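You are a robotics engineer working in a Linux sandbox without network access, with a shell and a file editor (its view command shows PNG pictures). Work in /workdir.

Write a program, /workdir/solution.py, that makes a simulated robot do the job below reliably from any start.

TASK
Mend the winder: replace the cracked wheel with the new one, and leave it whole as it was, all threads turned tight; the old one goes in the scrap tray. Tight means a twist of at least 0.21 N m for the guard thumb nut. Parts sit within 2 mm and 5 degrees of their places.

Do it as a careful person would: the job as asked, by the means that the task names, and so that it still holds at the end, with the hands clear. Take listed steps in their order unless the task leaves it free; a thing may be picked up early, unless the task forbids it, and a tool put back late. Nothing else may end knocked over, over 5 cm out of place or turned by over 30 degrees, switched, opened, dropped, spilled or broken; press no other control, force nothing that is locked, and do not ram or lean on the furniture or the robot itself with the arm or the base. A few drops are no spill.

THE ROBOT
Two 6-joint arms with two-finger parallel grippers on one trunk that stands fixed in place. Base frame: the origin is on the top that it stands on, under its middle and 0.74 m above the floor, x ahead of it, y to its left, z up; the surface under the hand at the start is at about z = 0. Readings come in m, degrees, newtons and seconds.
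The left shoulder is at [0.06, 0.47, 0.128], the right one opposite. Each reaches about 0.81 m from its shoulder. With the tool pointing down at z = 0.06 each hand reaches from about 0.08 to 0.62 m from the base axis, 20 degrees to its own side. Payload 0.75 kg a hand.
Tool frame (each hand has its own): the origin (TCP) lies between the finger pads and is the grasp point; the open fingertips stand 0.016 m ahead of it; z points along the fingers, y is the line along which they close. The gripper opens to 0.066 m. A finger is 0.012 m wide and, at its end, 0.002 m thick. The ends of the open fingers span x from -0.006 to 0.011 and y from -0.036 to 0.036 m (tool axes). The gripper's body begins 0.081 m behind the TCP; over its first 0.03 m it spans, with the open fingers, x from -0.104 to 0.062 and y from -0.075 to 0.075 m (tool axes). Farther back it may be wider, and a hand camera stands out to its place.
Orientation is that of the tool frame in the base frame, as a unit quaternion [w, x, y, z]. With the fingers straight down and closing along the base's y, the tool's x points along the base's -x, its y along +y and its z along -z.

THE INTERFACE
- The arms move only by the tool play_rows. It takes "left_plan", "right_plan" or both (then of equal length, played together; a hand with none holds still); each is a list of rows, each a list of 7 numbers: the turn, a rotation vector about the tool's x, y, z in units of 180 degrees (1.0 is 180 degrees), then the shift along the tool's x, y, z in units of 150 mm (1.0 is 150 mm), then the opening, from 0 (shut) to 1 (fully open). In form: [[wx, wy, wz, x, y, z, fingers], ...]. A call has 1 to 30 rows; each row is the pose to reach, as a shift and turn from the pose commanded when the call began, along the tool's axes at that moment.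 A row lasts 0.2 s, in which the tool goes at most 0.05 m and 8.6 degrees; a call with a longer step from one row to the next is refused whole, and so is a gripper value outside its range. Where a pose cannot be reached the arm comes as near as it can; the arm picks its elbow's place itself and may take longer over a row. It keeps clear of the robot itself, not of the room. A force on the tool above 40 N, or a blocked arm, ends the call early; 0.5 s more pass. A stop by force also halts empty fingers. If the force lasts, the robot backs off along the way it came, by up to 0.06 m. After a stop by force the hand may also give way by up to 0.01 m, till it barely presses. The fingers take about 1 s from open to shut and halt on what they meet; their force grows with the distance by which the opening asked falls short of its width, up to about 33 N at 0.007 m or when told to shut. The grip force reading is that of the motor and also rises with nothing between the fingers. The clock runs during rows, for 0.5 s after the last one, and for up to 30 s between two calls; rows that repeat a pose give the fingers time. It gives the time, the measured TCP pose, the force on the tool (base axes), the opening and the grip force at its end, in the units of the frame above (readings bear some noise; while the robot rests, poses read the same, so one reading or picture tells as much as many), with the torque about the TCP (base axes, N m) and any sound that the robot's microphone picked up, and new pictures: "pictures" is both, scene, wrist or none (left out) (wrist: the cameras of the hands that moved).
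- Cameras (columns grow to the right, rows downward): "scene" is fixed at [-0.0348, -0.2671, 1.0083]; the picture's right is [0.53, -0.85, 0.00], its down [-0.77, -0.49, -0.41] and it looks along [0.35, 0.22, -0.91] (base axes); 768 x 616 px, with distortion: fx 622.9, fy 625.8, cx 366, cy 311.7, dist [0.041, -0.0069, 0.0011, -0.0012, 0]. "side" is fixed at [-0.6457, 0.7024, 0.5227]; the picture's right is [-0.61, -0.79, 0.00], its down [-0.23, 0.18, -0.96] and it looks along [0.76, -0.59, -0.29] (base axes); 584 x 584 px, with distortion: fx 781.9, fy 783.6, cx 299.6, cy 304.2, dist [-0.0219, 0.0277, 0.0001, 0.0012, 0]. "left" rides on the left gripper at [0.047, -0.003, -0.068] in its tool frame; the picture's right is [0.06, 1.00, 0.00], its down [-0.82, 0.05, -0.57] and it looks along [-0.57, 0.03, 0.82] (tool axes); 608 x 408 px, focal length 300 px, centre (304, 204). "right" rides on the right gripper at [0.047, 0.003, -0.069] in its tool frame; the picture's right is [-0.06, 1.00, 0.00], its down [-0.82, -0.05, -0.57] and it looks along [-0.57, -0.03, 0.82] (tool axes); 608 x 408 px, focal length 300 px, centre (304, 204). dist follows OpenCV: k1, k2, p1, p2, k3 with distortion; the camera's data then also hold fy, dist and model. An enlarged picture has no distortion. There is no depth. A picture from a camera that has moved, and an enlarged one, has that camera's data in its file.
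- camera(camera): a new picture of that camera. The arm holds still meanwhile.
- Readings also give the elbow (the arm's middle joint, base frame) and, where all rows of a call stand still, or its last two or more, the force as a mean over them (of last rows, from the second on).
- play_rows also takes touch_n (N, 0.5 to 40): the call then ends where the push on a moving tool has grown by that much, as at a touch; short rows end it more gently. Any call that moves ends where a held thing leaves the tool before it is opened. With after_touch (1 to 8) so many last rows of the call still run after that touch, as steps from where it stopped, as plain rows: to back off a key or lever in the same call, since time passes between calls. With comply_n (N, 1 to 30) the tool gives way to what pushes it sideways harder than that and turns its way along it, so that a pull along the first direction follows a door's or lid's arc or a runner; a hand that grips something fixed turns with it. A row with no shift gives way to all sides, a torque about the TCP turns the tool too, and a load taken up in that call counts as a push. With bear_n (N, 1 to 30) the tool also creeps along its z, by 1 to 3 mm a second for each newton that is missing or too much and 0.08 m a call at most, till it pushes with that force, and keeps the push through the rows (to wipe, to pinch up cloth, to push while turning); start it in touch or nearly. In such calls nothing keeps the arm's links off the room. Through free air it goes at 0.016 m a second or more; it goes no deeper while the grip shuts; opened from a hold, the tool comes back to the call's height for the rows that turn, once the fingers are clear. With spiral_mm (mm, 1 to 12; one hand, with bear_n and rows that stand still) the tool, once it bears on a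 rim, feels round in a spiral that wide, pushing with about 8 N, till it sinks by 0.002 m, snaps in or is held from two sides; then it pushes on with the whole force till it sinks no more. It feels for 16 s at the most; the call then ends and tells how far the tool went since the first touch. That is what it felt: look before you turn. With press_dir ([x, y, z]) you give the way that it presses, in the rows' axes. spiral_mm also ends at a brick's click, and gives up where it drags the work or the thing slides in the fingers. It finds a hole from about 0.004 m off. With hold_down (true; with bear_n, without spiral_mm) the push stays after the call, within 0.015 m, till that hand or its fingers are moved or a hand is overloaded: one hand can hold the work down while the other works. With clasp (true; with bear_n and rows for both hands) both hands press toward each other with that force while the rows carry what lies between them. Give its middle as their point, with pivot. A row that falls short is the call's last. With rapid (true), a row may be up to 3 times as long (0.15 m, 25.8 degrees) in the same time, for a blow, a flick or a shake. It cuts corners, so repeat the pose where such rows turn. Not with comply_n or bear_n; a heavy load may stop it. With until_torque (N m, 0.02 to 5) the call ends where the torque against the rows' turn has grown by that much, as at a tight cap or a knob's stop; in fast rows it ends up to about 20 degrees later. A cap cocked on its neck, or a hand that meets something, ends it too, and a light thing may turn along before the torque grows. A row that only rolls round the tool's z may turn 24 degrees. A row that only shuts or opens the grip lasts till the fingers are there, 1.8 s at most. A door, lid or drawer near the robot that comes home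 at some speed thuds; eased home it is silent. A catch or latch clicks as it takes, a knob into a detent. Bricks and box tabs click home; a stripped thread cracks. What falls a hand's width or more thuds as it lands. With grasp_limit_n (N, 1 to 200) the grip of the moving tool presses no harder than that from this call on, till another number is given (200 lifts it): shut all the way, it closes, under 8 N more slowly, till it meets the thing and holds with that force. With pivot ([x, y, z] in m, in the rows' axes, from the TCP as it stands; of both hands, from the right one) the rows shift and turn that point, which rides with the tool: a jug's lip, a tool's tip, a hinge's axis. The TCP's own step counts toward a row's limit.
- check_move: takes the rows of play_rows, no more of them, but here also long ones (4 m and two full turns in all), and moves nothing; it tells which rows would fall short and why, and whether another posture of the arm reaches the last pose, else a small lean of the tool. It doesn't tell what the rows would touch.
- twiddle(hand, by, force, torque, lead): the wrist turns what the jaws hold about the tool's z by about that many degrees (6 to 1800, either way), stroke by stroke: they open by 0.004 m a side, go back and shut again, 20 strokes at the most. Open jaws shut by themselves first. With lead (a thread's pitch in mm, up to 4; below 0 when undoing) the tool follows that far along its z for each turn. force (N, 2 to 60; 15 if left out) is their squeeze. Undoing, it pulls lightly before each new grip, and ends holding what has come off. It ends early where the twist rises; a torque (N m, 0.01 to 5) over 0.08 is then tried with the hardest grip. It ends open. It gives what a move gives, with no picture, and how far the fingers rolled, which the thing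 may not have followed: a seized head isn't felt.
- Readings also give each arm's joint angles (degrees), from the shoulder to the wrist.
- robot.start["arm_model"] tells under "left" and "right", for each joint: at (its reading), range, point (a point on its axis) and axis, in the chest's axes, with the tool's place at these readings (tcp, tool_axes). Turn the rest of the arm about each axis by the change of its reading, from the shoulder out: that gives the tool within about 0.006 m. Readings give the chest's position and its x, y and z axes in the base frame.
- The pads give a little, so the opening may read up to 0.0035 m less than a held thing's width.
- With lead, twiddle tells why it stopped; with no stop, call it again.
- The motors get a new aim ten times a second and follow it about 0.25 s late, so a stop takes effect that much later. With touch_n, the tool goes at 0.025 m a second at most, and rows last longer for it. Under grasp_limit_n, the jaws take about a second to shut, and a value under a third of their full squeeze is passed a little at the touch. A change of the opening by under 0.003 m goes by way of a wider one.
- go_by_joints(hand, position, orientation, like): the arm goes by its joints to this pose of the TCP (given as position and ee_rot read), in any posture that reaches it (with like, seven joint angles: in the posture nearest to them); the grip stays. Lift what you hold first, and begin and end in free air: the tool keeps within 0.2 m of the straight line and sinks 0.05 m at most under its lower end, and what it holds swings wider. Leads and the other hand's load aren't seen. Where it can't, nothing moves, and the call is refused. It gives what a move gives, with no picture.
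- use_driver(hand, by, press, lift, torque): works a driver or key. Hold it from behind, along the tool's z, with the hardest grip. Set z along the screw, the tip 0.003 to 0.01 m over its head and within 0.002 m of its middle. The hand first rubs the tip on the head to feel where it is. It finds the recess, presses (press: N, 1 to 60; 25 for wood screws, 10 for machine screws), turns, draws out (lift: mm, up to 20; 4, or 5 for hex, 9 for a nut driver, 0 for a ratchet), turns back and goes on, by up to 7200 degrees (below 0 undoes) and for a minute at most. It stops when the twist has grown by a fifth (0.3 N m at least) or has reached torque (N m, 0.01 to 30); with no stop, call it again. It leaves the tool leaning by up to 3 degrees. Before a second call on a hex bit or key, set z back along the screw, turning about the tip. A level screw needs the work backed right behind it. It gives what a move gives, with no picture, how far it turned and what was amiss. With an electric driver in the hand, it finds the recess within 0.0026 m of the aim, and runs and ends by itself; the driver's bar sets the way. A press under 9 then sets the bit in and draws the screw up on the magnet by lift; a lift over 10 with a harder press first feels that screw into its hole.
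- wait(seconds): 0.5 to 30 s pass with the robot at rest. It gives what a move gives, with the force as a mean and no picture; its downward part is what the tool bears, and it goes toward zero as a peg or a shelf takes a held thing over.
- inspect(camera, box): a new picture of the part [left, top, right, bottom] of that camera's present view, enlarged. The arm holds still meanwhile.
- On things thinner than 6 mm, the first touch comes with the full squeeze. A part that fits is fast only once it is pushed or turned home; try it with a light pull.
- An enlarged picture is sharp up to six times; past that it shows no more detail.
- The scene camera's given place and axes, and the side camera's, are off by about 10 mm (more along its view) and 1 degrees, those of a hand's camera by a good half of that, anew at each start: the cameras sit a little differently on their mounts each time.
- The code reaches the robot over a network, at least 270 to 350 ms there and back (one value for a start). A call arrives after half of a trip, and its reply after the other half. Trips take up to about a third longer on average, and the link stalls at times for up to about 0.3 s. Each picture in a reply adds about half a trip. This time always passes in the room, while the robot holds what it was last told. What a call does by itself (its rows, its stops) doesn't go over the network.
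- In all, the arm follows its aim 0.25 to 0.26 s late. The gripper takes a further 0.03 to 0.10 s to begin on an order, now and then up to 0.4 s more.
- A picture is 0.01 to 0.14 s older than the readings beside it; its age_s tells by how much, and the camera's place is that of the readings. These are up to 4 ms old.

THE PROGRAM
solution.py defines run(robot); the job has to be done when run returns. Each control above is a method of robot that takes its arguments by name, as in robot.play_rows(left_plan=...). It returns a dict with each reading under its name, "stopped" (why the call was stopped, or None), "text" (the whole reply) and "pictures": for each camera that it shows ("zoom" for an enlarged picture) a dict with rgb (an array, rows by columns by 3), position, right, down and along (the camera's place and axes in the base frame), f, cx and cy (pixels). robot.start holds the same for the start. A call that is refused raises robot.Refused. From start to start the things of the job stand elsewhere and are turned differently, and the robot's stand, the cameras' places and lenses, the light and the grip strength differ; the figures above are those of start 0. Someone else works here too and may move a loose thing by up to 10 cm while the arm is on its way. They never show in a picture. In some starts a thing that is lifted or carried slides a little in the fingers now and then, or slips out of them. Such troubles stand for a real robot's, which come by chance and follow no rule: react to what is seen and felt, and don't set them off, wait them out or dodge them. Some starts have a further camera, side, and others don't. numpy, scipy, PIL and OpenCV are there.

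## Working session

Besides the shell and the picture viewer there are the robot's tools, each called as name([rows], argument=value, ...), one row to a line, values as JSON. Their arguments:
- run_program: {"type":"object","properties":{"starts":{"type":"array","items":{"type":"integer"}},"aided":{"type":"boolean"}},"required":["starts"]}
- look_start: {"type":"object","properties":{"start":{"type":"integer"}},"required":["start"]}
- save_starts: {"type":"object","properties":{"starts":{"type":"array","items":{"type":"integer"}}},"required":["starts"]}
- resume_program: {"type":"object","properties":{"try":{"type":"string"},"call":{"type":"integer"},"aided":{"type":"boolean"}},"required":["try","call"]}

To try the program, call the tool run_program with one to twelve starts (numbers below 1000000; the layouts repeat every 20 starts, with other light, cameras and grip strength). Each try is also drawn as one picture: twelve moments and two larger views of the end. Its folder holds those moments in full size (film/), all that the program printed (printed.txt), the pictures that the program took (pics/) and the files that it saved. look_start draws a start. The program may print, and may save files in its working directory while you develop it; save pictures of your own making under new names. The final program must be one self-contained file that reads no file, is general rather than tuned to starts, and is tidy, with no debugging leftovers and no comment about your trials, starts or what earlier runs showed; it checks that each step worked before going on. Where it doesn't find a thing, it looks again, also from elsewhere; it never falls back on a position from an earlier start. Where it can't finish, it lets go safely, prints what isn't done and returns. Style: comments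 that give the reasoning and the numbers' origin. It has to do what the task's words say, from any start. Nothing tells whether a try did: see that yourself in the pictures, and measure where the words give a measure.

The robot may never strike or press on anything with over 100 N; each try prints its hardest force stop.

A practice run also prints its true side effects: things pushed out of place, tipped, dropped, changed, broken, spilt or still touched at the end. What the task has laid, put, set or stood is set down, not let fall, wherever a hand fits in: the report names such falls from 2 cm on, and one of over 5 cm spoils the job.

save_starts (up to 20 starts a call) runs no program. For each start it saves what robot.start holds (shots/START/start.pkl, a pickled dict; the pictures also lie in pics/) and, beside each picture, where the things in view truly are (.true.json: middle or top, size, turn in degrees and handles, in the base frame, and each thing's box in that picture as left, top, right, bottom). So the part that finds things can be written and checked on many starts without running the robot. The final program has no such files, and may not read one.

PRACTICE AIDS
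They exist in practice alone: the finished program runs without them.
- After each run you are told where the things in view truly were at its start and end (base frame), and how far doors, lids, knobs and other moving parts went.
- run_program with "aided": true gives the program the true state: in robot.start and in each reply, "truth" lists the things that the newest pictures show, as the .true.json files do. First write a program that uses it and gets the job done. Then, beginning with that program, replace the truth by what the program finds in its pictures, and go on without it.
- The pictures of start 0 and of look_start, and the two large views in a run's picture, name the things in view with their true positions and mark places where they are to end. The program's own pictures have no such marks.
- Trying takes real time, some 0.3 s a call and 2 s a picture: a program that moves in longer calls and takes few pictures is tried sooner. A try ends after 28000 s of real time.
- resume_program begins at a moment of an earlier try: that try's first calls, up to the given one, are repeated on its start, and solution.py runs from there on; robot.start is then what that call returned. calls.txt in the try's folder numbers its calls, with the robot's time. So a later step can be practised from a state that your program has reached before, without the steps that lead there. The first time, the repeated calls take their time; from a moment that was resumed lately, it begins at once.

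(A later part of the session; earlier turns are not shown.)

```bash
cd /workdir && sed -n 520,540p src/60_job.py; cat src/40_arm.py
```

```text
def run(robot):
    job = Job(robot)
    steps = job.steps()
    try:
        while steps:
            steps[0][1]()
            print("done:", steps.pop(0)[0])
    except (Trouble, robot.Refused) as trouble:
        print(f"stopped, as {trouble}. Not done:", "; ".join(name for name, _ in steps))
    try:
        job.withdraw()
    except (Trouble, robot.Refused) as trouble:
        print(f"the hand can't withdraw, as {trouble}")

# ---------------------------------------------------------------- an arm

FULL_OPENING = 0.066
WRIST = 0.200     # behind the TCP; this and the next from robot.start["arm_model"]
STRETCH = 0.606   # shoulder to wrist with a straight elbow
ROLL_LIMIT = 155  # the last joint stops at 175 degrees either way
LEANS = (-36, 45)  # farther than this, the gripper's body would meet the bench
TRAIL = 0.018     # in free air the tool trails its aim by up to 0.012 m


def finger_edges(opening, side):
    """Tip corner and upward direction of a finger's front and back edge, in the tool frame."""
    flip, gap = np.array([1, side, 1]), np.array([0, opening / 2, 0])
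    return ((gap + [0.0080, 0.0003, 0.0172]) * flip, flip * [0.160, 0.545, -1],
            (gap + [-0.0019, 0.0, 0.0156]) * flip, flip * [-0.366, 0.105, -1])


def fingers_outline(opening):
    stretches = []
    for side in (-1, 1):
        front, up_front, back, up_back = finger_edges(opening, side)
        for start, end, outward, count in (
                (front + 0.002 * up_front, front + 0.022 * up_front, (1, side, 0), 25),
                (back + 0.002 * up_back, back + 0.030 * up_back, (0, -side, 0), 25),
                (0.85 * front + 0.15 * back, 0.15 * front + 0.85 * back, (0, -side, 0.3), 10)):
            stretches.append((np.linspace(start, end, count), np.tile(unit(end - start), (count, 1)),
                              np.tile(outward, (count, 1)), black, but(black)))
    return lambda eye: stretches


def finger_hull(opening, side):
    """A finger is a wedge: 12 mm wide at its tip, 56 by 30 mm at its root."""
    return np.vstack([grid((-0.003, 0.009), side * (opening / 2 + np.array([-0.0005, 0.003])), 0.0175),
                      grid((-0.028, 0.028), side * (opening / 2 + np.array([0.004, 0.033])), -0.045)])


def hand_points(opening):
    """Points on the fingers, their rail, the camera, its mount and the wrist, in the tool frame."""
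    fingers = [np.linspace(*np.split(finger_hull(opening, side), 2), 8).reshape(-1, 3) for side in (-1, 1)]
    return np.vstack(fingers + [border((-0.02, 0.02), (-0.076, 0.076), -0.068),
                                grid((0.045, 0.065), (-0.012, 0.012), -0.066),
                                grid((-0.06, -0.083, -0.106), (-0.025, 0, 0.025), (-0.081, -0.125)),
                                circle(0.045, -0.14), circle(0.045, -0.2)])


class Arm:
    """One arm. Poses given to and by it are true ones, as far as its camera has shown.

    The motors' readings are off by millimetres and degrees, but by the same
    amount in the same posture. That error is measured against the winder.
    """

    def __init__(self, robot, side):
        self.robot, self.side, self.camera = robot, side, Camera(robot, side)
        self.shoulder = np.add(robot.start["chest position"], robot.start["arm_model"][side]["point"][1])
        self.load, self.held = None, None  # the part in the fingers, and its pose in the tool frame
        self.note(robot.start)
        self.aim = self.read  # what the motors are told
        self.grip = 1.0
        self.mount = self.read.inverse() @ self.camera.lens.pose  # the camera's pose in the tool frame
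        self.calibrated = False
        self.shift_error, self.turn_error = np.zeros(3), np.zeros(3)

    def note(self, reply):
        w, x, y, z = reply[self.side + "_ee_rot"]
        self.read = Pose(reply[self.side + "_position"], Rotation.from_quat([x, y, z, w]).as_matrix())
        self.opening = reply[self.side + "_opening"]
        self.moment = reply[self.side + "_moment"][2]

    # -- where the tool is

    def heading(self, p):
        return bearing(p - self.shoulder)

    @property
    def tool(self):
        # The turn error comes from the arm's joints, so it swings round with the arm.
        error = turn(spin(self.heading(self.read.p)) @ self.turn_error)
        return Pose(self.read.p + self.shift_error, error @ self.read.R)

    def reading_for(self, pose):
        p = pose.p - self.shift_error
        return Pose(p, turn(spin(self.heading(p)) @ self.turn_error).T @ pose.R)

    def correct(self, true):
        """Take this as the tool's true pose at the present readings."""
        self.shift_error = true.p - self.read.p
        self.turn_error = spin(-self.heading(self.read.p)) @ rotvec_of(true.R @ self.read.R.T)

    def roll(self, pose):
        """The last joint's angle."""
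        return wrap(bearing(np.cross(pose.R[:, 1], UP)) - self.heading(pose.p))

    def slack(self, pose):
        """By how much the arm could stretch farther than this pose needs."""
        return STRETCH - np.linalg.norm(self.reading_for(pose).out([0, 0, -WRIST]) - self.shoulder)

    def reaches(self, p):
        """Whether the fingers can point straight down there, with the elbow still well bent."""
        return self.slack(pointing_down(p, 0)) > 0.02

    def elbow(self, pose):
        """The elbow's rear corner from above: it swings out behind the shoulder as the arm folds."""
        wrist = pose.out([0, 0, -WRIST]) - self.shoulder
        pitch = np.arctan2(wrist[2], across(wrist)) + np.arccos(min(np.linalg.norm(wrist) / STRETCH, 1))
        return self.shoulder + unit(at_height(wrist, 0)) * (STRETCH / 2 * np.cos(pitch) - 0.085)

    def within_reach(self, pose):
        """The pose, leant toward the shoulder if the wrist would be too far out."""
        reading = self.reading_for(pose)
        back, home = -reading.R[:, 2], self.shoulder - reading.p
        far = np.linalg.norm(home)
        widest = np.arccos(np.clip((far ** 2 + WRIST ** 2 - (STRETCH - 0.012) ** 2) / (2 * far * WRIST), -1, 1))
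        lean = max(np.radians(angle_between(back, home)) - widest, 0)
        return Pose(pose.p, turn(unit(np.cross(back, home)) * lean) @ pose.R)

    # -- its camera

    def look(self, point=None, radius=None):
        self.camera.lens.pose = self.tool @ self.mount
        view = self.camera.look(point, radius)
        view.pose = self.camera.lens.pose
        for side in (-1, 1):
            view.mask(self.tool.out(finger_hull(self.opening, side)))
        return view

    def calibrate(self):
        """Find where the camera sits on the hand, from how it sees the empty fingers."""
        view = self.camera.look()
        view.pose = self.mount
        fingers, share = view.fit(fingers_outline(self.opening), Pose(), 0.006, 0.6)
        if share > 0.75 and np.linalg.norm(fingers.p) < 0.025:
            self.mount = fingers.inverse() @ self.mount
            self.calibrated = True
        return self.calibrated

    # -- moving

    def plan(self, aims):
        """These aims as the rows of a call. A turn of over 180 degrees goes on the same way round."""
        rows, turned = [], np.zeros(3)
        for aim in aims:
            step = self.aim.inverse() @ aim
            short = rotvec_of(step.R) / np.pi
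            turned = min(short, short - 2 * unit(short), key=lambda way: np.linalg.norm(way - turned))
            rows.append([*turned.tolist(), *(step.p / 0.15).tolist(), self.grip])
        return {self.side + "_plan": rows}

    def blocked(self, aims):
        """For up to 30 aims along this way, the last included: whether the arm would fall short of them.

        The mast on the robot's trunk leans this way or that, and only the robot itself knows how.
        """
        aims = aims[::-int(np.ceil(len(aims) / 30))][::-1]
        short = re.search(r"fall short: row ([\d, ]+)", self.robot.check_move(**self.plan(aims))["text"])
        numbers = re.findall(r"\d+", short[1]) if short else []
        return [str(row + 1) in numbers for row in range(len(aims))]

    def play(self, aims, **options):
        """Send the motors through these aims, one a row. Tells whether all rows ran."""
        for first in range(0, len(aims), 30):
            batch = aims[first:first + 30]
            reply = self.robot.play_rows(**self.plan(batch), **options)
            self.note(reply)
            missing = self.read.inverse() @ batch[-1]  # sag and friction account for 0.02 m and 8 degrees
            short = "out of reach" in reply["text"] and (
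                np.linalg.norm(missing.p) > 0.025 or np.degrees(np.linalg.norm(rotvec_of(missing.R))) > 12)
            if not reply["stopped"] and not short:
                self.aim = batch[-1]
            elif not short and "line" in reply["stopped"]:  # after a touch, the aim is level with the tool
                way = unit(batch[-1].p - self.aim.p)
                self.aim = self.aim.shifted(way * ((self.read.p - self.aim.p) @ way))
            else:
                self.aim = self.read
            self.check_load()
            if short:
                raise OutOfReach(f"the {self.side} arm fell short")
            if reply["stopped"]:
                return False
        return True

    def check_load(self):
        if self.load and self.opening < self.load.widths[0] - 0.008:
            part, self.load = self.load, None
            raise Mishap(f"the {part.name} slipped out of the fingers")

    def line(self, start, end, step, degrees=8.2):
        """Poses from start to end; the tool rolls the way that its last joint allows."""
        yaw = (self.heading(end.p) + self.roll(end)) - (self.heading(start.p) + self.roll(start))
        lean = rotvec_of(spin(-yaw) @ end.R @ start.R.T)
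        swept = abs(yaw) + np.degrees(np.linalg.norm(lean))
        count = int(max(np.linalg.norm(end.p - start.p) / step, swept / degrees)) + 1  # a row may turn 8.6
        return [Pose(start.p + k * (end.p - start.p), spin(k * yaw) @ turn(k * lean) @ start.R)
                for k in np.arange(1, count + 1) / count]

    def route(self, *poses, step=0.025):
        """The aims that lead through these poses."""
        aims = [self.aim]
        for pose in poses:
            aims += self.line(aims[-1], self.reading_for(self.within_reach(pose)), step)
        return aims[1:]

    def go(self, *poses, step=0.025):
        if not self.play(self.route(*poses, step=step)):
            raise Mishap(f"the {self.side} arm met something on its way")

    def shift(self, by, step=0.006, **options):
        return self.play(self.line(self.aim, self.aim.shifted(by), step), **options)

    def nudge(self, pose):
        """Move the aim by what is still missing, which makes up for sag and friction."""
        now = self.tool
        aim = Pose(self.aim.p + pose.p - now.p, pose.R @ now.R.T @ self.aim.R)
        if not self.play(self.line(self.aim, aim, 0.006)) or across(self.aim.p - self.read.p) > TRAIL:
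            raise Mishap(f"the {self.side} hand is caught on something")

    def centre(self, pose, tolerance):
        """Bring the tool over this pose. Its height stays, as reversing that upsets the rest."""
        for _ in range(6):
            if across(self.tool.p - pose.p) < tolerance and angle_between(self.tool.R[:, 2], pose.R[:, 2]) < 1:
                break
            self.nudge(Pose(at_height(pose.p, self.tool.p[2]), pose.R))

    def lower(self, pose):
        """Go down to this pose in steps, each of which makes up for the sideways error."""
        while self.tool.p[2] > pose.p[2] + 0.0012 and self.read.p[2] - self.aim.p[2] < TRAIL:
            self.nudge(Pose(at_height(pose.p, max(self.tool.p[2] - 0.006, pose.p[2])), pose.R))

    def settle(self, pose):
        """Bring the tool to this pose from above or, if it has gone too far, from below."""
        self.lower(pose.shifted(UP * 0.0005))
        for _ in range(4):
            if self.tool.p[2] < pose.p[2] - 0.002:
                self.nudge(pose)
        self.centre(pose, 0.0012)

    def sink(self, height, force):
        """Go straight down till something bears the tool, as is expected at this height.

        Friction can feel like a touch, so an early one counts only if it comes
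        again. Tells by how much the tool has stayed above the height.
        """
        for _ in range(6):
            before = self.tool.p[2]
            free = self.shift(-UP * (max(before - height, 0) + 0.016), step=0.004, touch_n=force)
            left = self.tool.p[2] - height
            if left < -0.008 or not free and (left < 0.0015 or before - self.tool.p[2] < 0.001):
                break
        return left

    def wiggle(self):
        """Bear down with about 10 N while circling and rolling a little, so that a bore finds its shaft.

        A plain push doesn't do it: the joints' friction keeps the hand from giving way sideways.
        """
        self.play([Pose(self.aim.p + spin(45 * k) @ [0.0035 * min((24 - k) / 4, 1), 0, -0.009 * min(k / 5, 1)],
                        spin(10 * np.sin(k * np.pi / 6)) @ self.aim.R) for k in range(1, 25)])

    def rolls(self, degrees):
        """The aims for a roll about the fingers' axis, anticlockwise from above."""
        count = int(abs(degrees) / 23.5) + 1  # a row that only rolls may turn 24 degrees
        return [self.aim @ Pose(R=spin(-degrees * k / count)) for k in range(1, count + 1)]

    def roll_range(self):
        """Between which angles the last joint can turn here."""
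        now, ends = self.roll(self.read), []
        for end in (-ROLL_LIMIT, ROLL_LIMIT):
            blocked = self.blocked(self.rolls(end - now))
            ends.append(now + (end - now) * max(blocked.index(True) - 1, 0) / len(blocked) if any(blocked) else end)
        return ends

    def twist(self, degrees, rise=0.0, rest=0, **options):
        """Roll and rise by that much, and then stand still for some rows."""
        aims = self.rolls(degrees)
        aims = [aim @ Pose((0, 0, -rise * (k + 1) / len(aims))) for k, aim in enumerate(aims)]
        return self.play(aims + aims[-1:] * rest, **options)

    def open(self, opening):
        if self.load:
            self.load.pose, self.load = self.tool @ self.held, None
        self.grip = opening / FULL_OPENING
        self.play([self.aim])

    def shut_on(self, part):
        """Tells whether the fingers have stopped at the part's width; the pads give 0.0035 m at most."""
        self.open(0.0)
        self.held = self.tool.inverse() @ part.pose
        return part.widths[0] - 0.005 < self.opening < part.widths[1] + 0.002
```

```bash
cd /workdir && cat src/20_vision.py
```

```text
# ---------------------------------------------------------------- seeing
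# A colour is a function of hue (degrees), saturation and brightness (0..255)
# that gives 0..1. The things' hues are: guard and spool 3, bench 30, wheel hub
# 43, winder body and paper 55 (pale), tray 218. The ramps leave room for a
# camera's colour cast, for shade and for the lamp's glare.

WOOD_RGB = np.array([120, 90, 58])


def ramp(x, zero, one):
    return np.clip((x - zero) / (one - zero), 0, 1)


def red(h, s, v):
    return ramp(abs(h - 1), 21, 13) * ramp(s, 0.12, 0.25) * ramp(v, 20, 35)


def wood(h, s, v):
    return ramp(h, 10, 18) * ramp(h, 52, 43) * ramp(s, 0.18, 0.32) * ramp(v, 25, 40)


def cream(h, s, v):
    return ramp(h, 28, 38) * ramp(h, 130, 100) * ramp(s, 0.46, 0.36) * ramp(v, 60, 90)


def paper(h, s, v):
    return ramp(s, 0.4, 0.3) * ramp(v, 80, 110)


def steel(h, s, v):
    return ramp(s, 0.32, 0.2) * ramp(v, 35, 50)


def yellow(h, s, v):
    """Brass, which the lamp's glare turns white."""
    return np.maximum(ramp(h, 30, 36) * ramp(h, 64, 56) * ramp(s, 0.35, 0.5) * ramp(v, 30, 50), ramp(v, 215, 240))


def black(h, s, v):
    return ramp(v * (1 + 2 * ramp(s, 0.25, 0.6)), 125, 85)


def new_tyre(h, s, v):
    return ramp(s, 0.45, 0.3) * ramp(v, 105, 75)


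def old_tyre(h, s, v):
    return ramp(s, 0.35, 0.22) * ramp(v, 50, 75)


def blue(h, s, v):
    return ramp(abs(h - 218), 35, 20) * ramp(s, 0.15, 0.3)


def anything(h, s, v):
    return np.ones_like(v)


def changed(h, s, v):
    """Nothing is, till View.compare has shown otherwise."""
    return np.zeros_like(v)


def but(colour):
    return lambda h, s, v: 1 - colour(h, s, v)


def hue_sat_val(rgb):
    h, s, v = cv2.split(cv2.cvtColor(rgb, cv2.COLOR_RGB2HSV))
    return (h + 60) % 360 - 60, s, v


class View:
    """A picture, freed of distortion, and the pose of the camera that took it."""

    def __init__(self, picture, gains=1.0):
        rgb = picture["rgb"]
        self.focal = np.array([picture["f"], picture.get("fy", picture["f"])], float)
        self.middle = np.array([picture["cx"], picture["cy"]], float) - 0.5
        if np.any(picture.get("dist", 0)):
            lens = np.diag([*self.focal, 1.0])
            lens[:2, 2] = self.middle
            rgb = cv2.undistort(rgb, lens, np.array(picture["dist"], float))
        self.rgb = (rgb * gains).astype(np.float32)
        self.size = np.array(rgb.shape[1::-1])
        axes = np.c_[picture["right"], picture["down"], picture["along"]]
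        self.pose = Pose(picture["position"], Rotation.from_matrix(axes).as_matrix())
        self.masked = np.zeros(rgb.shape[:2], np.uint8)
        self.layers = {}

    def project(self, points):
        q = self.pose.into(points)
        return q[..., :2] / np.maximum(q[..., 2:], 1e-3) * self.focal + self.middle

    def pixels(self, uv):
        """Row and column of each image point, and whether it is in plain view."""
        col, row = np.moveaxis(np.clip(np.rint(uv), 0, self.size - 1).astype(int), -1, 0)
        inside = np.all((uv > 3) & (uv < self.size - 4), axis=-1)
        return row, col, inside & (self.masked[row, col] == 0)

    def colour_at(self, points):
        row, col, seen = self.pixels(self.project(points))
        return np.median(self.rgb[row, col][seen], 0) if seen.any() else np.zeros(3)

    def fill(self, image, points, value):
        """Paint over where this convex body shows. It is cut off just before the lens."""
        ahead = self.pose.into(points)[:, 2] - 0.01
        front, back = ahead > 0, ahead <= 0
        share = ahead[front, None, None] / (ahead[front, None, None] - ahead[back, None])
        cuts = points[front, None] + share * (points[back] - points[front, None])
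        if front.any():
            uv = self.project(np.vstack([points[front], cuts.reshape(-1, 3)]))
            cv2.fillPoly(image, [cv2.convexHull(uv.astype(np.int32))], value)

    def mask(self, points):
        """Leave out what lies behind this convex body."""
        self.fill(self.masked, points, 1)

    def compare(self, earlier):
        """Note where this picture differs from an earlier one. Grain gives 0.02, shadows 0.2, a part 0.4 or more."""
        difference = gaussian_filter(np.log((self.rgb + 20) / (earlier.rgb + 20)), (1, 1, 0))
        self.layers[changed] = ramp(np.linalg.norm(difference, axis=2), 0.05, 0.3)

    def scan(self, marks, spots, axes=np.eye(3)):
        """How well (0..1) a thing would match the picture at each of these spots.

        marks lists colours with the thing's points that must show them. Points
        out of view don't count, but a colour needs a third of its points in view.
        """
        score = np.ones(len(spots))
        for colour, points in marks:
            if colour not in self.layers:
                self.layers[colour] = colour(*hue_sat_val(cv2.blur(self.rgb, (2, 2))))
            left = np.flatnonzero(score > 0.25)
            row, col, seen = self.pixels(self.project(spots[left, None] + points @ axes.T))
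            hits = (self.layers[colour][row, col] * seen).sum(1)
            score[score <= 0.25] = 0
            score[left] *= hits / np.maximum(seen.sum(1), len(points) / 3)
        return score

    def candidates(self, marks, spots, yaws=(0,), count=4, odds=1.0):
        """The best matching poses, at least 2 cm apart, with their scores. odds favours some spots."""
        scores = np.array([self.scan(marks, spots, spin(yaw)) for yaw in yaws]) * odds
        score, found = scores.max(0), []
        while len(found) < count and np.any(score > 0.3):
            best = score.argmax()
            found.append((Pose(spots[best], spin(yaws[scores[:, best].argmax()])), score[best]))
            score = score * (across(spots - spots[best]) > 0.02)
        return found

    def box_round(self, point, radius):
        """The part of the picture that holds this ball, at most six times enlarged."""
        half_height = radius * self.focal[1] / np.linalg.norm(point - self.pose.p)
        half = self.size / 2 * np.clip(2 * half_height / self.size[1], 1 / 6, 1)
        middle = np.clip(self.project(point), half, self.size - half)
        return [int(round(edge)) for edge in (*(middle - half), *(middle + half))]

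    def edges(self, points, along, outward, inner, outer, reach):
        """Seek the edge between two colours across an outline, up to reach pixels off.

        Gives the edge's image points, their normals, which were in view and which found.
        """
        uv = self.project(points)
        tangent = unit(self.project(points + 1e-4 * along) - uv)
        normal = tangent[:, ::-1] * [1, -1]
        normal *= np.sign(((self.project(points + 1e-4 * outward) - uv) * normal).sum(1))[:, None]
        beside = 5  # colours are judged this many half pixels off an edge, clear of its blur
        steps = np.arange(-2 * reach - beside, 2 * reach + beside + 1) / 2
        line = uv[:, None] + steps[:, None] * normal[:, None]
        profile = sum(cv2.remap(self.rgb, (line + k * tangent[:, None]).astype(np.float32), None,
                                cv2.INTER_LINEAR, borderMode=cv2.BORDER_REPLICATE)
                      for k in (-1, 0, 1)) / 3
        slope = np.linalg.norm(gaussian_filter1d(profile, 1.4, axis=1, order=1), axis=2)
        hsv = hue_sat_val(profile)
        match = np.roll(inner(*hsv), beside, 1) * np.roll(outer(*hsv), -beside, 1)
        peak = (slope >= np.roll(slope, 1, 1)) & (slope > np.roll(slope, -1, 1))
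        score = slope * match * (peak & (match > 0.25)) * (1 - 0.5 * (steps / (reach + 1)) ** 2)
        best = score[:, beside:-beside].argmax(1) + beside
        each = np.arange(len(best))
        # Blur mixes light, not grey levels: the true edge is where the light changes fastest.
        light = np.linalg.norm(gaussian_filter1d(profile ** 2.2, 1.4, axis=1, order=1), axis=2)
        top = best + light[each[:, None], best[:, None] + [-2, -1, 0, 1, 2]].argmax(1) - 2
        a, b, c = (light[each, top + k] for k in (-1, 0, 1))
        offset = steps[top] + np.clip(0.25 * (a - c) / np.minimum(a - 2 * b + c, -1e-6), -0.5, 0.5)
        edge = uv + offset[:, None] * normal
        seen = self.pixels(uv)[2]
        return edge, normal, seen, seen & self.pixels(edge)[2] & (score[each, best] > 1.0)

    @cached_property
    def slopes(self):
        """Squared as complex numbers, the slopes of light and dark edges point the same way."""
        slope = (gaussian_filter(self.rgb, (1.5, 1.5, 0), (0, 1, 0))
                 + 1j * gaussian_filter(self.rgb, (1.5, 1.5, 0), (1, 0, 0)))
        return (slope ** 2).sum(2) / ((abs(slope) ** 2).sum(2) + 20)

    def agreement(self, outline, pose, shifts=np.zeros((1, 3))):
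        """For each shift, how well the outline runs along edges: 1 if all of it does, about 0 by chance."""
        stretches = outline(pose.into(self.pose.p))
        points, along = (np.vstack([s[k] for s in stretches]) @ pose.R.T for k in (0, 1))
        points += pose.p
        tangent = unit(self.project(points + 1e-4 * along) - self.project(points)) @ [1, 1j]
        row, col, seen = self.pixels(self.project(points + shifts[:, None]))
        return -((self.slopes[row, col] / tangent ** 2).real * seen).sum(1) / np.maximum(seen.sum(1), len(points) / 2)

    def snap(self, outline, guess, doubt):
        """Shift a thing by up to twice the doubt, to where most of its outline runs along edges."""
        sideways, deep = np.linspace(-2, 2, 41), np.linspace(-2, 2, 9)
        shifts = grid(sideways, sideways, deep) @ swing(UP, guess.p - self.pose.p).T * np.max(doubt)
        score = self.agreement(outline, guess, shifts) - 0.01 * ((shifts / doubt) ** 2).sum(1)
        return guess.shifted(shifts[score.argmax()])

    def fit(self, outline, guess, shift_doubt, turn_doubt, snap=False):
        """Move a thing from its guessed pose till its outline lies on the picture's edges.

        outline(eye) lists, as seen from eye in the thing's frame, stretches of
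        (points, along, outward, inner colour, outer colour). The doubts (m and
        degrees, for all or each axis) say how firmly the guess holds. Small things,
        whose edges crowd, are best snapped first. Gives the pose and the share of
        the visible outline that was found in its place.
        """
        doubt = np.r_[np.ones(3) * shift_doubt, np.ones(3) * np.radians(turn_doubt)]
        scale = self.focal[0] / np.linalg.norm(guess.p - self.pose.p)  # pixels a metre
        pose = self.snap(outline, guess, shift_doubt) if snap else guess
        reach = 6 if snap else int(2.5 * doubt[:3].max() * scale)
        for reach in [r for r in (reach, reach // 2, reach // 2, reach // 4) if r > 3] + [3, 3]:
            stretches = [s for s in outline(pose.into(self.pose.p)) if len(s[0])]
            points = np.vstack([s[0] for s in stretches])
            edge, normal, seen, found = map(np.concatenate, zip(*(
                self.edges(pose.out(p), t @ pose.R.T, n @ pose.R.T, inner, outer, reach)
                for p, t, n, inner, outer in stretches)))
            for leniency in np.geomspace(reach / 2, reach / 6, 5):
                world = pose.out(points)
                uv = self.project(world)
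                miss = ((uv - edge) * normal).sum(1)
                gain = np.stack([((self.project(world + 1e-5 * axis) - uv) * normal).sum(1) / 1e-5
                                 for axis in np.eye(3)], 1)
                slopes = np.c_[gain, np.cross(world - pose.p, gain)] * doubt
                weight = found / (1 + (miss / leniency) ** 2) ** 2
                strayed = np.r_[pose.p - guess.p, rotvec_of(pose.R @ guess.R.T)] / doubt
                step = -doubt * np.linalg.solve((slopes.T * weight) @ slopes + np.eye(6),
                                                slopes.T @ (weight * miss) + strayed)
                pose = Pose(pose.p + step[:3], turn(step[3:]) @ pose.R)
        in_place = found & (abs(miss) < max(1.2, 0.0003 * scale))  # no edge is quite sharp
        return pose, in_place.sum() / max(seen.sum(), 30)


class Camera:
    def __init__(self, robot, name):
        self.robot, self.name, self.gains = robot, name, 1.0
        self.lens = View(robot.start["pictures"][name])

    def look(self, point=None, radius=None):
        """A new picture: the whole one, or that ball enlarged."""
        if point is None:
            return View(self.robot.camera(camera=self.name)["pictures"][self.name], self.gains)
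        box = self.lens.box_round(point, radius)
        return View(self.robot.inspect(camera=self.name, box=box)["pictures"]["zoom"], self.gains)

    def balance(self, view, bench_points):
        """Undo a strong colour cast, judged by points that mostly show the bench."""
        cast = np.log(view.colour_at(bench_points) / WOOD_RGB + 1e-3)
        if np.ptp(cast) > 0.3:  # grain and sheen account for up to 0.15
            self.gains = self.gains * np.exp(0.85 * (cast.mean() - cast))  # sheen makes it look stronger


def rim(radius, z, inner, outer, eye=None, arc=(0, 180), middle=(0, 0), count=72):
    """Outline of a level circle; given eye, only its stretch within so many degrees of the eye's side."""
    outward = circle(1.0, 0.0, count)
    if eye is not None:
        off = abs(wrap(np.arange(count) * 360 / count - bearing(eye - [*middle, 0])))
        outward = outward[(off >= arc[0]) & (off <= arc[1])]
    return radius * outward + [*middle, z], np.cross(UP, outward), outward, inner, outer


def far_side(radius, eye, middle=(0, 0)):
    """The arc of a cylinder's top edge that stands against the background."""
    return np.degrees(np.arccos(min(radius / across(eye - [*middle, 0]), 1))), 180


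def flank(start, end, radius, side, inner, outer, eye, count):
    """Outline, on the given side, of a round bar that runs from start to end."""
    start, end = np.array(start, float), np.array(end, float)
    along = unit(end - start)
    sight = eye - start - along * ((eye - start) @ along)
    sideways = unit(np.cross(along, sight))
    share = min(radius / np.linalg.norm(sight), 1.0)
    outward = unit(sight) * share + sideways * np.sign(sideways @ side) * np.sqrt(1 - share ** 2)
    return (np.linspace(start, end, count) + radius * outward,
            np.tile(along, (count, 1)), np.tile(outward, (count, 1)), inner, outer)


def polygon(corners, inner, outer, count):
    """Outline of a flat, convex shape; outer gives the colour beyond each of its sides."""
    corners = np.array(corners, float)
    stretches = []
    for start, end, beyond in zip(corners, np.roll(corners, -1, 0), outer):
        points = np.linspace(start, end, count + 4)[2:-2]
        stretches.append((points, np.tile(unit(end - start), (count, 1)),
                          np.tile(unit((start + end) / 2 - corners.mean(0)), (count, 1)), inner, beyond))
    return stretches
```

```bash
cd /workdir && cat src/30_things.py src/50_bench.py
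```

```text
# ---------------------------------------------------------------- the things
# Sizes are measured from enlarged pictures. The winder's frame lies on the
# bench under the spindle, with y toward the spool. The leaflet's lies in
# the middle of its footprint, with x away from its printed face.

BODY_X, BODY_Y, BODY_TOP, BODY_ROUNDING = (-0.0475, 0.0475), (-0.0798, 0.120), 0.0472, 0.009
SPOOL, SPOOL_RADIUS, SPOOL_TOP = (0.020, 0.0951), 0.0119, 0.0866
BOBBIN, BOBBIN_RADIUS, BOBBIN_TOP = (-0.020, -0.062), 0.0099, 0.0627
SPINDLE_TIP, PITCH, THREAD_TRAVEL = 0.0925, 0.00125, 0.0075
WALL_Y = -0.65  # the winder is screwed to the bench, and the bench stands in a corner
SEARCHED_X, SEARCHED_Y = (-0.44, 0.28), (-0.52, 0.65)  # the bench, less the hand's width along the walls
TRAY_X, TRAY_Y, TRAY_RIM, TRAY_WALL, TRAY_FLOOR = (-0.05, 0.05), (-0.065, 0.065), 0.025, 0.007, 0.004
LEAFLET_FOOT, LEAFLET_END, LEAFLET_RIDGE, LEAFLET_LEAN = 0.0965, 0.21, 0.265, 0.14
LEAFLET_FACE = unit(np.array([-LEAFLET_RIDGE, 0, LEAFLET_LEAN]))


def border(xs, ys, z, grow=0.0):
    """Points round a rectangle that is grown by that much."""
    (x0, x1), (y0, y1) = np.add(xs, (-grow, grow)), np.add(ys, (-grow, grow))
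    return np.vstack([grid((x0, x1), np.linspace(y0, y1, 9), z), grid(np.linspace(x0, x1, 6)[1:-1], (y0, y1), z)])


def winder_outline(eye):
    """The body's rounded upper edges, the spool and the bobbin."""
    r = BODY_ROUNDING
    (x0, x1), (y0, y1), z = np.add(BODY_X, (r, -r)), np.add(BODY_Y, (r, -r)), BODY_TOP - r
    stretches = []
    for start, end, side, count in (((x0, y0, z), (x0, y1, z), (-1, 0, 0), 50),
                                    ((x1, y0, z), (x1, y1, z), (1, 0, 0), 50),
                                    ((x0, y0, z), (x1, y0, z), (0, -1, 0), 25),
                                    ((x0, y1, z), (x1, y1, z), (0, 1, 0), 25)):
        if (eye - start) @ side < r:  # else the wall below this edge shows, and hides its outline
            stretches.append(flank(start, end, r, side + 0.2 * UP, cream, wood, eye, count))
    sideways = np.cross(UP, eye - [*SPOOL, 0])
    if across(sideways) > 0.03:
        stretches += [flank((*SPOOL, 0.054), (*SPOOL, 0.084), SPOOL_RADIUS, side, red, but(red), eye, 10)
                      for side in (sideways, -sideways)]
    return stretches + [rim(radius, top, colour, but(colour), eye, far_side(radius, eye, middle), middle, 36)
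                        for middle, radius, top, colour in ((SPOOL, SPOOL_RADIUS, SPOOL_TOP, red),
                                                            (BOBBIN, BOBBIN_RADIUS, BOBBIN_TOP, steel))]


def tray_outline(eye):
    corners = grid(TRAY_X, TRAY_Y, TRAY_RIM - 0.001)[[0, 1, 3, 2]]
    sides = polygon(corners, blue, [but(blue)] * 4, 20)
    return [side for side in sides if (eye - side[0][0]) @ side[2][0] < 0]


def on_leaflet(ys, heights):
    points = grid(0.0, ys, heights)
    points[:, 0] = LEAFLET_LEAN * points[:, 2] / LEAFLET_RIDGE - LEAFLET_FOOT
    return points


def leaflet_outline(eye):
    corners = on_leaflet((-LEAFLET_END, LEAFLET_END), (0.0, LEAFLET_RIDGE))[[0, 2, 3, 1]]
    return polygon(corners, paper, [wood] + [but(paper)] * 3, 30)


WINDER_MARKS = [(cream, border(BODY_X, BODY_Y, BODY_TOP, -0.008)),
                (but(cream), border(BODY_X, BODY_Y, 0.02, 0.02))]
SPOOL_MARK = (red, circle(0.007, SPOOL_TOP - 0.003, 8) + [*SPOOL, 0])
TRAY_MARKS = [(blue, border(TRAY_X, TRAY_Y, TRAY_RIM, -0.008)),
              (but(blue), border(TRAY_X, TRAY_Y, 0.015, 0.012))]
LEAFLET_MARKS = [(paper, on_leaflet(np.linspace(-0.195, 0.195, 9), (0.015, 0.12))),
                 (wood, grid(-LEAFLET_FOOT - 0.015, np.linspace(-0.2, 0.2, 12))),
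                 (but(paper), on_leaflet((-0.23, 0.23), (0.01, 0.04, 0.08, 0.14, 0.2))),
                 (paper, on_leaflet((-0.195, 0.195), (0.04, 0.08, 0.14, 0.2)))]
LEAFLET_HULL = np.vstack([on_leaflet((-LEAFLET_END, LEAFLET_END), (0.0, LEAFLET_RIDGE)),
                          grid(LEAFLET_FOOT, (-LEAFLET_END, LEAFLET_END))])


class Part:
    """A round part of the stack. Its frame lies in the middle of its top face."""

    name = radius = height = seated_top = colour = marks = None
    inset = None  # the radius of the circle that shows on its face
    bore = None   # how far the bore reaches down from the top face
    bite = None   # how far the frame lies beyond the TCP in a grasp
    upside_down = False

    def __init__(self):
        self.widths = (2 * self.radius, 2 * self.radius)  # between the fingers, at least and at most
        self.opening = min(2 * self.radius + 0.016, FULL_OPENING)
        self.pose = None  # where it was last seen or left; None while in a hand or out of sight
        self.missed = []  # where it was thought to be and couldn't be picked up

    def forget(self):
        if self.pose:
            self.missed.append(self.pose.p)
            self.pose = None

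    @cached_property
    def tumbled(self):
        return Tumbled(self)

    def hull(self, margin=0.001):
        return np.vstack([circle(self.radius + margin, z, 24) for z in (margin, -self.height)])

    def level(self, held):
        """Given how it sits in the tool frame: the frame there that is to be level when it is set down."""
        return held

    def askew(self, closing):
        """0 if pads that close along this line meet it square on, 1 if they would clearly twist it."""
        return 10 * abs(closing[2])

    def make_out(self, look, guess):
        """Its exact pose, if an enlarged picture shows its shape and size near this one."""
        view = look(guess.p, 2.2 * self.radius)
        for doubt in (0.003, 0.006):
            pose, share = view.fit(self.outline, Pose(guess.p), doubt, 1.5, snap=True)
            if share > 0.55 and abs(pose.p[2] - guess.p[2]) < 2.5 * doubt and self.looks_right(view, pose):
                return pose

    def looks_right(self, view, pose):
        return True


class Nut(Part):
    name, radius, height, bore, seated_top, bite = "thumb nut", 0.015, 0.015, 0.015, 0.087, 0.0055
    colour, inset = staticmethod(steel), 0.0054
    marks = [(steel, np.vstack([circle(0.008), circle(0.012)])), (but(steel), circle(0.0205, -0.004, 16))]

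    def outline(self, eye):
        return [rim(0.0143, 0.0, steel, anything), rim(0.0054, 0.0, anything, steel, count=24)]


class Guard(Part):
    name, radius, height, bore, seated_top, bite = "guard", 0.029, 0.026, 0.003, 0.072, 0.002
    colour, inset = staticmethod(red), 0.0045
    marks = [(red, np.vstack([circle(0.021), circle(0.026)])), (but(red), circle(0.037, -0.008, 16))]

    def outline(self, eye):
        return [rim(0.029, -0.0005, red, but(red), eye, far_side(0.029, eye) if across(eye) > 0.059 else (0, 180), count=90)]


class Wheel(Part):
    radius, height, bore, seated_top, bite = 0.0195, 0.013, 0.013, 0.0645, 0.0065
    inset = 0.0133

    def __init__(self, name, tyre):
        super().__init__()
        self.name, self.tyre, self.colour = name, tyre, tyre
        self.marks = [(yellow, circle(0.009)), (tyre, circle(0.016))]

    def outline(self, eye):
        """The hub's chamfer is lit on the near side; elsewhere it is as dark as a new tyre."""
        near = far_side(self.radius, eye)[0]
        return [rim(0.0134, 0.0, yellow, self.tyre, eye, (0, 40)),
                rim(0.0128 if self.tyre is new_tyre else 0.0133, 0.0, yellow, self.tyre, eye, (80, 180)),
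                rim(self.radius, -0.0012, self.tyre, anything, eye, (near + 10, 180)),
                rim(self.radius, -0.012, self.tyre, anything, eye, (0, near - 10))]

    def looks_right(self, view, pose):
        """The old tyre has gone grey: its brightness is 105 to 150, the new one's 35 to 55."""
        return (view.colour_at(pose.out(circle(0.016))).max() > 75) == (self.tyre is old_tyre)


class Tumbled(Part):
    """A part that stands on its rim or leans. Its frame lies in its middle, with z toward its top face."""

    bite = 0.008  # the fingertips then clear the ground

    def __init__(self, part):
        self.part, self.name, self.radius, self.height = part, part.name, part.radius, part.radius
        self.marks = [(part.colour, circle(0.3 * part.height, 0.7 * part.radius)),
                      (but(part.colour), circle(1.2 * part.radius + 0.005, 0, 16))]
        super().__init__()
        self.widths = (part.height, np.hypot(part.height, 2 * part.radius))

    def hull(self, margin=0.001):
        return self.part.hull(margin) + UP * self.part.height / 2

    def level(self, held):
        """Its top face comes as nearly up as the hand can lean."""
        axis = held.R[:, 2]
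        lean = np.clip(np.degrees(np.arctan2(-axis[0], -axis[2])), *LEANS)
        return Pose(held.p, pointing_down(held.p, 0, lean).R.T)

    def topple(self):
        """Let go at a slant, it falls on the face that is down, unless its middle lies over its rim."""
        part, rise = self.part, self.pose.R[2, 2]
        if abs(rise) > part.height / np.hypot(part.height, 2 * part.radius):
            part.pose, part.upside_down, self.pose = Pose(at_height(self.pose.p, part.height)), rise < 0, None

    def askew(self, closing):
        """Across the band is best; on the two faces will do."""
        along = (closing @ self.pose.R[:, 2]) ** 2
        return super().askew(closing) + along + 10 * along * (1 - along)

    def outline(self, eye):
        """The circle on the face that shows, and that face's edge or, from the side, the band and its knurling."""
        either, sideways = (anything, anything), np.cross(UP, eye)
        face = np.copysign(self.part.height / 2, eye[2])
        inset = rim(self.part.inset, face, *either, count=12)
        if across(eye) < 0.7 * abs(eye[2]):
            return [inset, rim(self.radius - 0.0005, face, *either, count=60)]
        ends = np.outer((0.85 * face, -0.85 * face), UP)  # its edges are chamfered
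        ribs = [spin(bearing(eye) + angle) @ [self.radius, 0, 0] for angle in range(-50, 51, 25)]
        return ([inset] + [flank(*ends, self.radius, side, *either, eye, 12) for side in (sideways, -sideways)]
                + [rim(self.radius, z, *either, eye, (0, far_side(self.radius, eye)[0]), count=48) for z in ends[:, 2]]
                + [flank(*(0.6 * ends + rib), 0.0, sideways, *either, eye, 5) for rib in ribs])

    def make_out(self, look, guess):
        """Try it every way round. Only the band is sure to have its colour: the nut's faces mirror the ground."""
        view = look(guess.p, 0.1)

        def best(poses, shifts, count):
            found = []
            for pose in poses:
                band = rim(self.radius, 0, anything, anything, pose.into(view.pose.p), (0, 60), count=24)[0]
                colour = view.scan([(self.part.colour, band)], pose.p + shifts, pose.R)
                likely = colour >= min(0.6, colour.max())
                score = view.agreement(self.outline, pose, shifts[likely]) * colour[likely]
                score -= 0.01 * np.linalg.norm((pose.p + shifts[likely] - guess.p) / [0.01, 0.01, 0.004], axis=1)
                score -= 0.08 * min(3 * abs(pose.R[2, 2]), 1)  # it can lean only against something
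                found.append((score.max(), pose.shifted(shifts[likely][score.argmax()])))
            return sorted(found, key=lambda scored: -scored[0])[:count]

        sight, coarse, fine = swing(UP, guess.p - view.pose.p), np.linspace(-0.012, 0.012, 17), np.linspace(-0.001, 0.001, 5)
        found = best([Pose(guess.p, spin(yaw) @ turn([0, np.radians(tilt), 0]))
                      for yaw, tilt, _ in grid(range(0, 180, 10), range(40, 141, 25))],
                     grid(coarse, coarse, 2 * coarse[::4]) @ sight.T, 5)
        shifts = grid(fine, fine, 4 * fine[::2]) @ sight.T
        for count in (3, 1):
            found = best([Pose(pose.p, spin(yaw) @ pose.R @ turn([0, np.radians(tilt), 0]))
                          for _, pose in found for yaw, tilt, _ in grid((-4, 0, 4), (-6, 0, 6))], shifts, count)
        score, pose = found[0]
        # It scores 0.4 to 0.65, but 0.3 in the shade of the hand. Its faces look alike, so the guess says which is up.
        if score > (0.25 if np.linalg.norm(guess.p - view.pose.p) < 0.2 else 0.35):
            return pose if pose.R[:, 2] @ guess.R[:, 2] > 0 else pose @ Pose(R=FINGERS_DOWN)

# ---------------------------------------------------------------- the bench

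ROOM = 0.02  # what the hand keeps from things, where it can: it strays by up to 0.01 m


def outside(excess):
    """Distance from a solid, given by how much a point exceeds its bounds along each axis."""
    return np.linalg.norm(np.maximum(excess, 0), axis=-1) + np.minimum(excess.max(-1), 0)


def from_box(points, xs, ys, top):
    return outside(np.maximum([xs[0], ys[0], -1] - points, points - [xs[1], ys[1], top]))


def from_post(points, middle, radius, top):
    return outside(np.stack([across(points[..., :2] - middle[:2]) - radius, points[..., 2] - top], -1))


def patch(middle, half, step):
    """Bench points in a square."""
    steps = np.arange(-half, half + step / 2, step)
    return grid(steps, steps) + at_height(middle, 0)


def ahead(step):
    """Bench points in front of the robot."""
    return grid(np.arange(-0.05, 0.65, step), np.arange(-0.5, 0.5, step))


def standing(pose):
    """The nearest pose that stands flat on the bench."""
    return Pose(at_height(pose.p, 0), spin(bearing(pose.R[:, 0])))


class Bench:
    """What stands where. The scene camera's picture of the winder fixes the frame for all else."""

    def __init__(self, robot, parts):
        self.camera, self.parts = Camera(robot, "scene"), parts
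        self.winder = self.leaflet = self.tray = self.overview = None

    # -- finding things

    def find_leaflet(self, view):
        """It stands ahead of the robot and shows its face; seen on edge, a streak of glare would pass for it."""
        spots = ahead(0.014)
        for guess, _ in view.candidates(LEAFLET_MARKS, spots[spots[:, 0] > 0.2], range(-60, 61, 5), 8):
            pose, share = view.fit(leaflet_outline, guess, (0.015, 0.015, 0.005), (1, 1, 4))
            if share > 0.5 and angle_between(pose.into(view.pose.p) + [LEAFLET_FOOT, 0, 0], LEAFLET_FACE) < 70:
                return standing(pose)

    def find_winder(self, view):
        for guess, score in view.candidates([SPOOL_MARK] + WINDER_MARKS, ahead(0.005), range(-180, 180, 5)):
            pose, share = view.fit(winder_outline, guess, (0.005, 0.005, 0.001), (0.3, 0.3, 4))
            if score * share > 0.3:
                return standing(pose)

    def find_tray(self, view):
        for guess, score in view.candidates(TRAY_MARKS, ahead(0.006), range(-90, 90, 10), 2):
            pose, share = view.fit(tray_outline, guess, (0.01, 0.01, 0.005), (1, 1, 8))
            if score > 0.7 and share > 0.35:
                return standing(pose)

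    def take_stock(self, view):
        """Tells whether, with this picture, the three large things have been found."""
        self.leaflet = self.leaflet or self.find_leaflet(view)
        self.without_leaflet(view)
        self.winder = self.winder or self.find_winder(view)
        self.tray = self.tray or self.find_tray(view)
        return self.leaflet and self.winder and self.tray

    def without_leaflet(self, view):
        """Its drawings look like the parts."""
        if self.leaflet:
            view.mask(self.leaflet.out(LEAFLET_HULL))
        return view

    def remember(self, stack):
        """Keep the view of the bench, with the stack painted out, to tell later what has come to lie where."""
        view = self.overview = self.without_leaflet(self.camera.look())
        body = view.colour_at(self.winder.out(border(BODY_X, BODY_Y, BODY_TOP, -0.012)))
        view.fill(view.rgb, np.vstack([part.pose.out(part.hull(0.003)) for part in stack]), body.tolist())

    def confirm(self, look, part, guess):
        return part.make_out(lambda *ball: self.without_leaflet(look(*ball)), guess)

    def ground(self, spots, but_part):
        """The height of what a part would lie on at these spots."""
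        levels = [BODY_TOP * (from_box(self.winder.into(spots), BODY_X, BODY_Y, 1) < 0),
                  TRAY_FLOOR * (from_box(self.tray.into(spots), TRAY_X, TRAY_Y, 1) < 0)]
        return np.max(levels + [part.pose.p[2] * (across(spots - part.pose.p) < part.radius)
                                for part in self.parts if part.pose and part is not but_part], 0)

    def find_part(self, look, part):
        """Seek the part on the spindle, and wherever it has room to lie but wasn't sought thrice in vain.

        It shows by its colours or, to the scene camera, as something that wasn't there before.
        Only the latter tells the steel nut from the pale winder, or a tumbled part from other things.
        """
        spots = self.winder.out(grid(np.arange(*SEARCHED_X, 0.002), np.arange(*SEARCHED_Y, 0.002)))
        spots = spots[sum((across(spots - place) < 0.015 for place in part.missed), np.zeros(len(spots))) < 3]
        view, cues = self.without_leaflet(look()), [part.marks]
        if look == self.camera.look:
            view.compare(self.overview)
            fresh = [(changed, np.vstack([circle(k * part.radius) for k in (0.5, 0.9)])), part.marks[0]]
            cues = [fresh] if isinstance(part, Tumbled) else [fresh, part.marks]
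        elif isinstance(part, Tumbled):
            spots = spots[across(spots - self.winder.p) < 0.3]  # other things stand farther out
        spots[:, 2] = self.ground(spots, part) + part.height
        odds = 1 / (1 + 1.5 * across(spots - self.winder.p))
        heights = np.arange(part.seated_top, SPINDLE_TIP + part.bore, 0.002) if part.bore else []
        guesses = [guess for guess, _ in view.candidates(part.marks, grid(*self.winder.p[:2], heights))]
        for marks in cues:
            guesses += [guess for guess, _ in view.candidates(marks, spots, count=20, odds=odds)
                        if self.distances(guess.p, part).min() > part.height / 2][:4]
        for guess in guesses:
            pose = self.confirm(look, part, guess)
            if pose:
                return pose

    def on_spindle(self, part):
        return across(part.pose.p - self.winder.p) < 0.004

    def in_tray(self, part):
        inside = from_box(self.tray.into(part.pose.p), TRAY_X, TRAY_Y, 1) < -part.radius
        return inside and part.pose.p[2] < TRAY_FLOOR + part.height + 0.005

    # -- keeping clear of them

    def distances(self, points, but_part=None):
        """From each solid to the points."""
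        w, t, leaf = self.winder.into(points), self.tray.into(points), self.leaflet.into(points)
        tray = from_box(t, TRAY_X, TRAY_Y, 1)
        face = (leaf + [LEAFLET_FOOT, 0, 0]) @ LEAFLET_FACE
        leaflet = from_box(leaf, (-LEAFLET_FOOT, LEAFLET_FOOT), (-LEAFLET_END, LEAFLET_END), LEAFLET_RIDGE)
        solids = [from_box(w, BODY_X, BODY_Y, BODY_TOP),
                  from_box(w, (-0.013, 0.013), np.add(BODY_Y, (-0.022, 0.022)), 0.008),  # its screwed-down lugs
                  from_post(w, SPOOL, SPOOL_RADIUS, 0.098), from_post(w, BOBBIN, BOBBIN_RADIUS, 0.068),
                  from_post(w, (0, 0), 0.004, SPINDLE_TIP), from_post(w, (0.022, 0), 0.002, 0.062),  # a brass pin
                  outside(np.stack([np.maximum(tray, -tray - TRAY_WALL), t[..., 2] - TRAY_RIM], -1)),
                  np.maximum(face, leaflet) - 0.008,  # it is light, and seen only from afar
                  from_post(points, (0, 0), 0.045, 0.06), from_post(points, (0, 0), 0.03, 1),  # the robot's trunk
                  from_post(points, (0.06, 0.47), 0.11, 0.05), from_post(points, (0.06, -0.47), 0.11, 0.05)]
        return np.array(solids + [from_post(points, part.pose.p, part.radius, part.pose.p[2])
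                                  for part in self.parts if part.pose and part is not but_part])

    def crowding(self, poses, points, but_part=None):
        """For a body in each of these poses: 0 if it has room all round, 1 for each thing it touches, or more."""
        nearest = self.distances(np.array([pose.out(points) for pose in poses]), but_part).min(-1)
        return (np.maximum(1 - nearest / ROOM, 0) ** 2 + 200 * np.maximum(-nearest, 0)).sum(0)

    def near_wall(self, elbows):
        """The like for an elbow, which is 0.09 m wide."""
        gaps = self.winder.into(elbows)[:, 1] - WALL_Y - 0.045
        return np.maximum(1 - gaps / ROOM, 0) ** 2

    def free_spots(self, part, arms):
        """Places on the bare bench that these arms reach, with room round the part; the best first."""
        spots = patch(self.winder.p, 0.3, 0.01)
        room = self.distances(spots + UP * 0.01, part).min(0) - part.radius
        spots, room = spots[room > 0.012], room[room > 0.012]
        wanted = 0.08 if part.upside_down or isinstance(part, Tumbled) else 0.04  # a leaning hand needs more
        bare = self.overview.scan([(wood, np.vstack([circle(0.015), circle(0.035), circle(0.055)]))], spots)
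        cost = across(spots - self.winder.p) + 3 * np.maximum(wanted - room, 0) + 0.5 * (1 - bare)
        cost += 2 * np.maximum(0.16 - across(spots), 0)  # nearer the trunk, the hand can't turn every way
        for arm in arms:  # each keeps to its own side, which leaves the middle free for handing over
            cost += 2 * np.maximum(across(spots - arm.shoulder) - 0.45, 0)
        offered = []
        for spot in spots[np.argsort(cost)]:
            if (spot[0] > 0 and all(across(spot - other) > 0.03 for other in offered)
                    and all(arm.reaches(spot + UP * 0.09) and across(spot - arm.shoulder) > 0.25 for arm in arms)):
                offered.append(spot)
                yield spot
```

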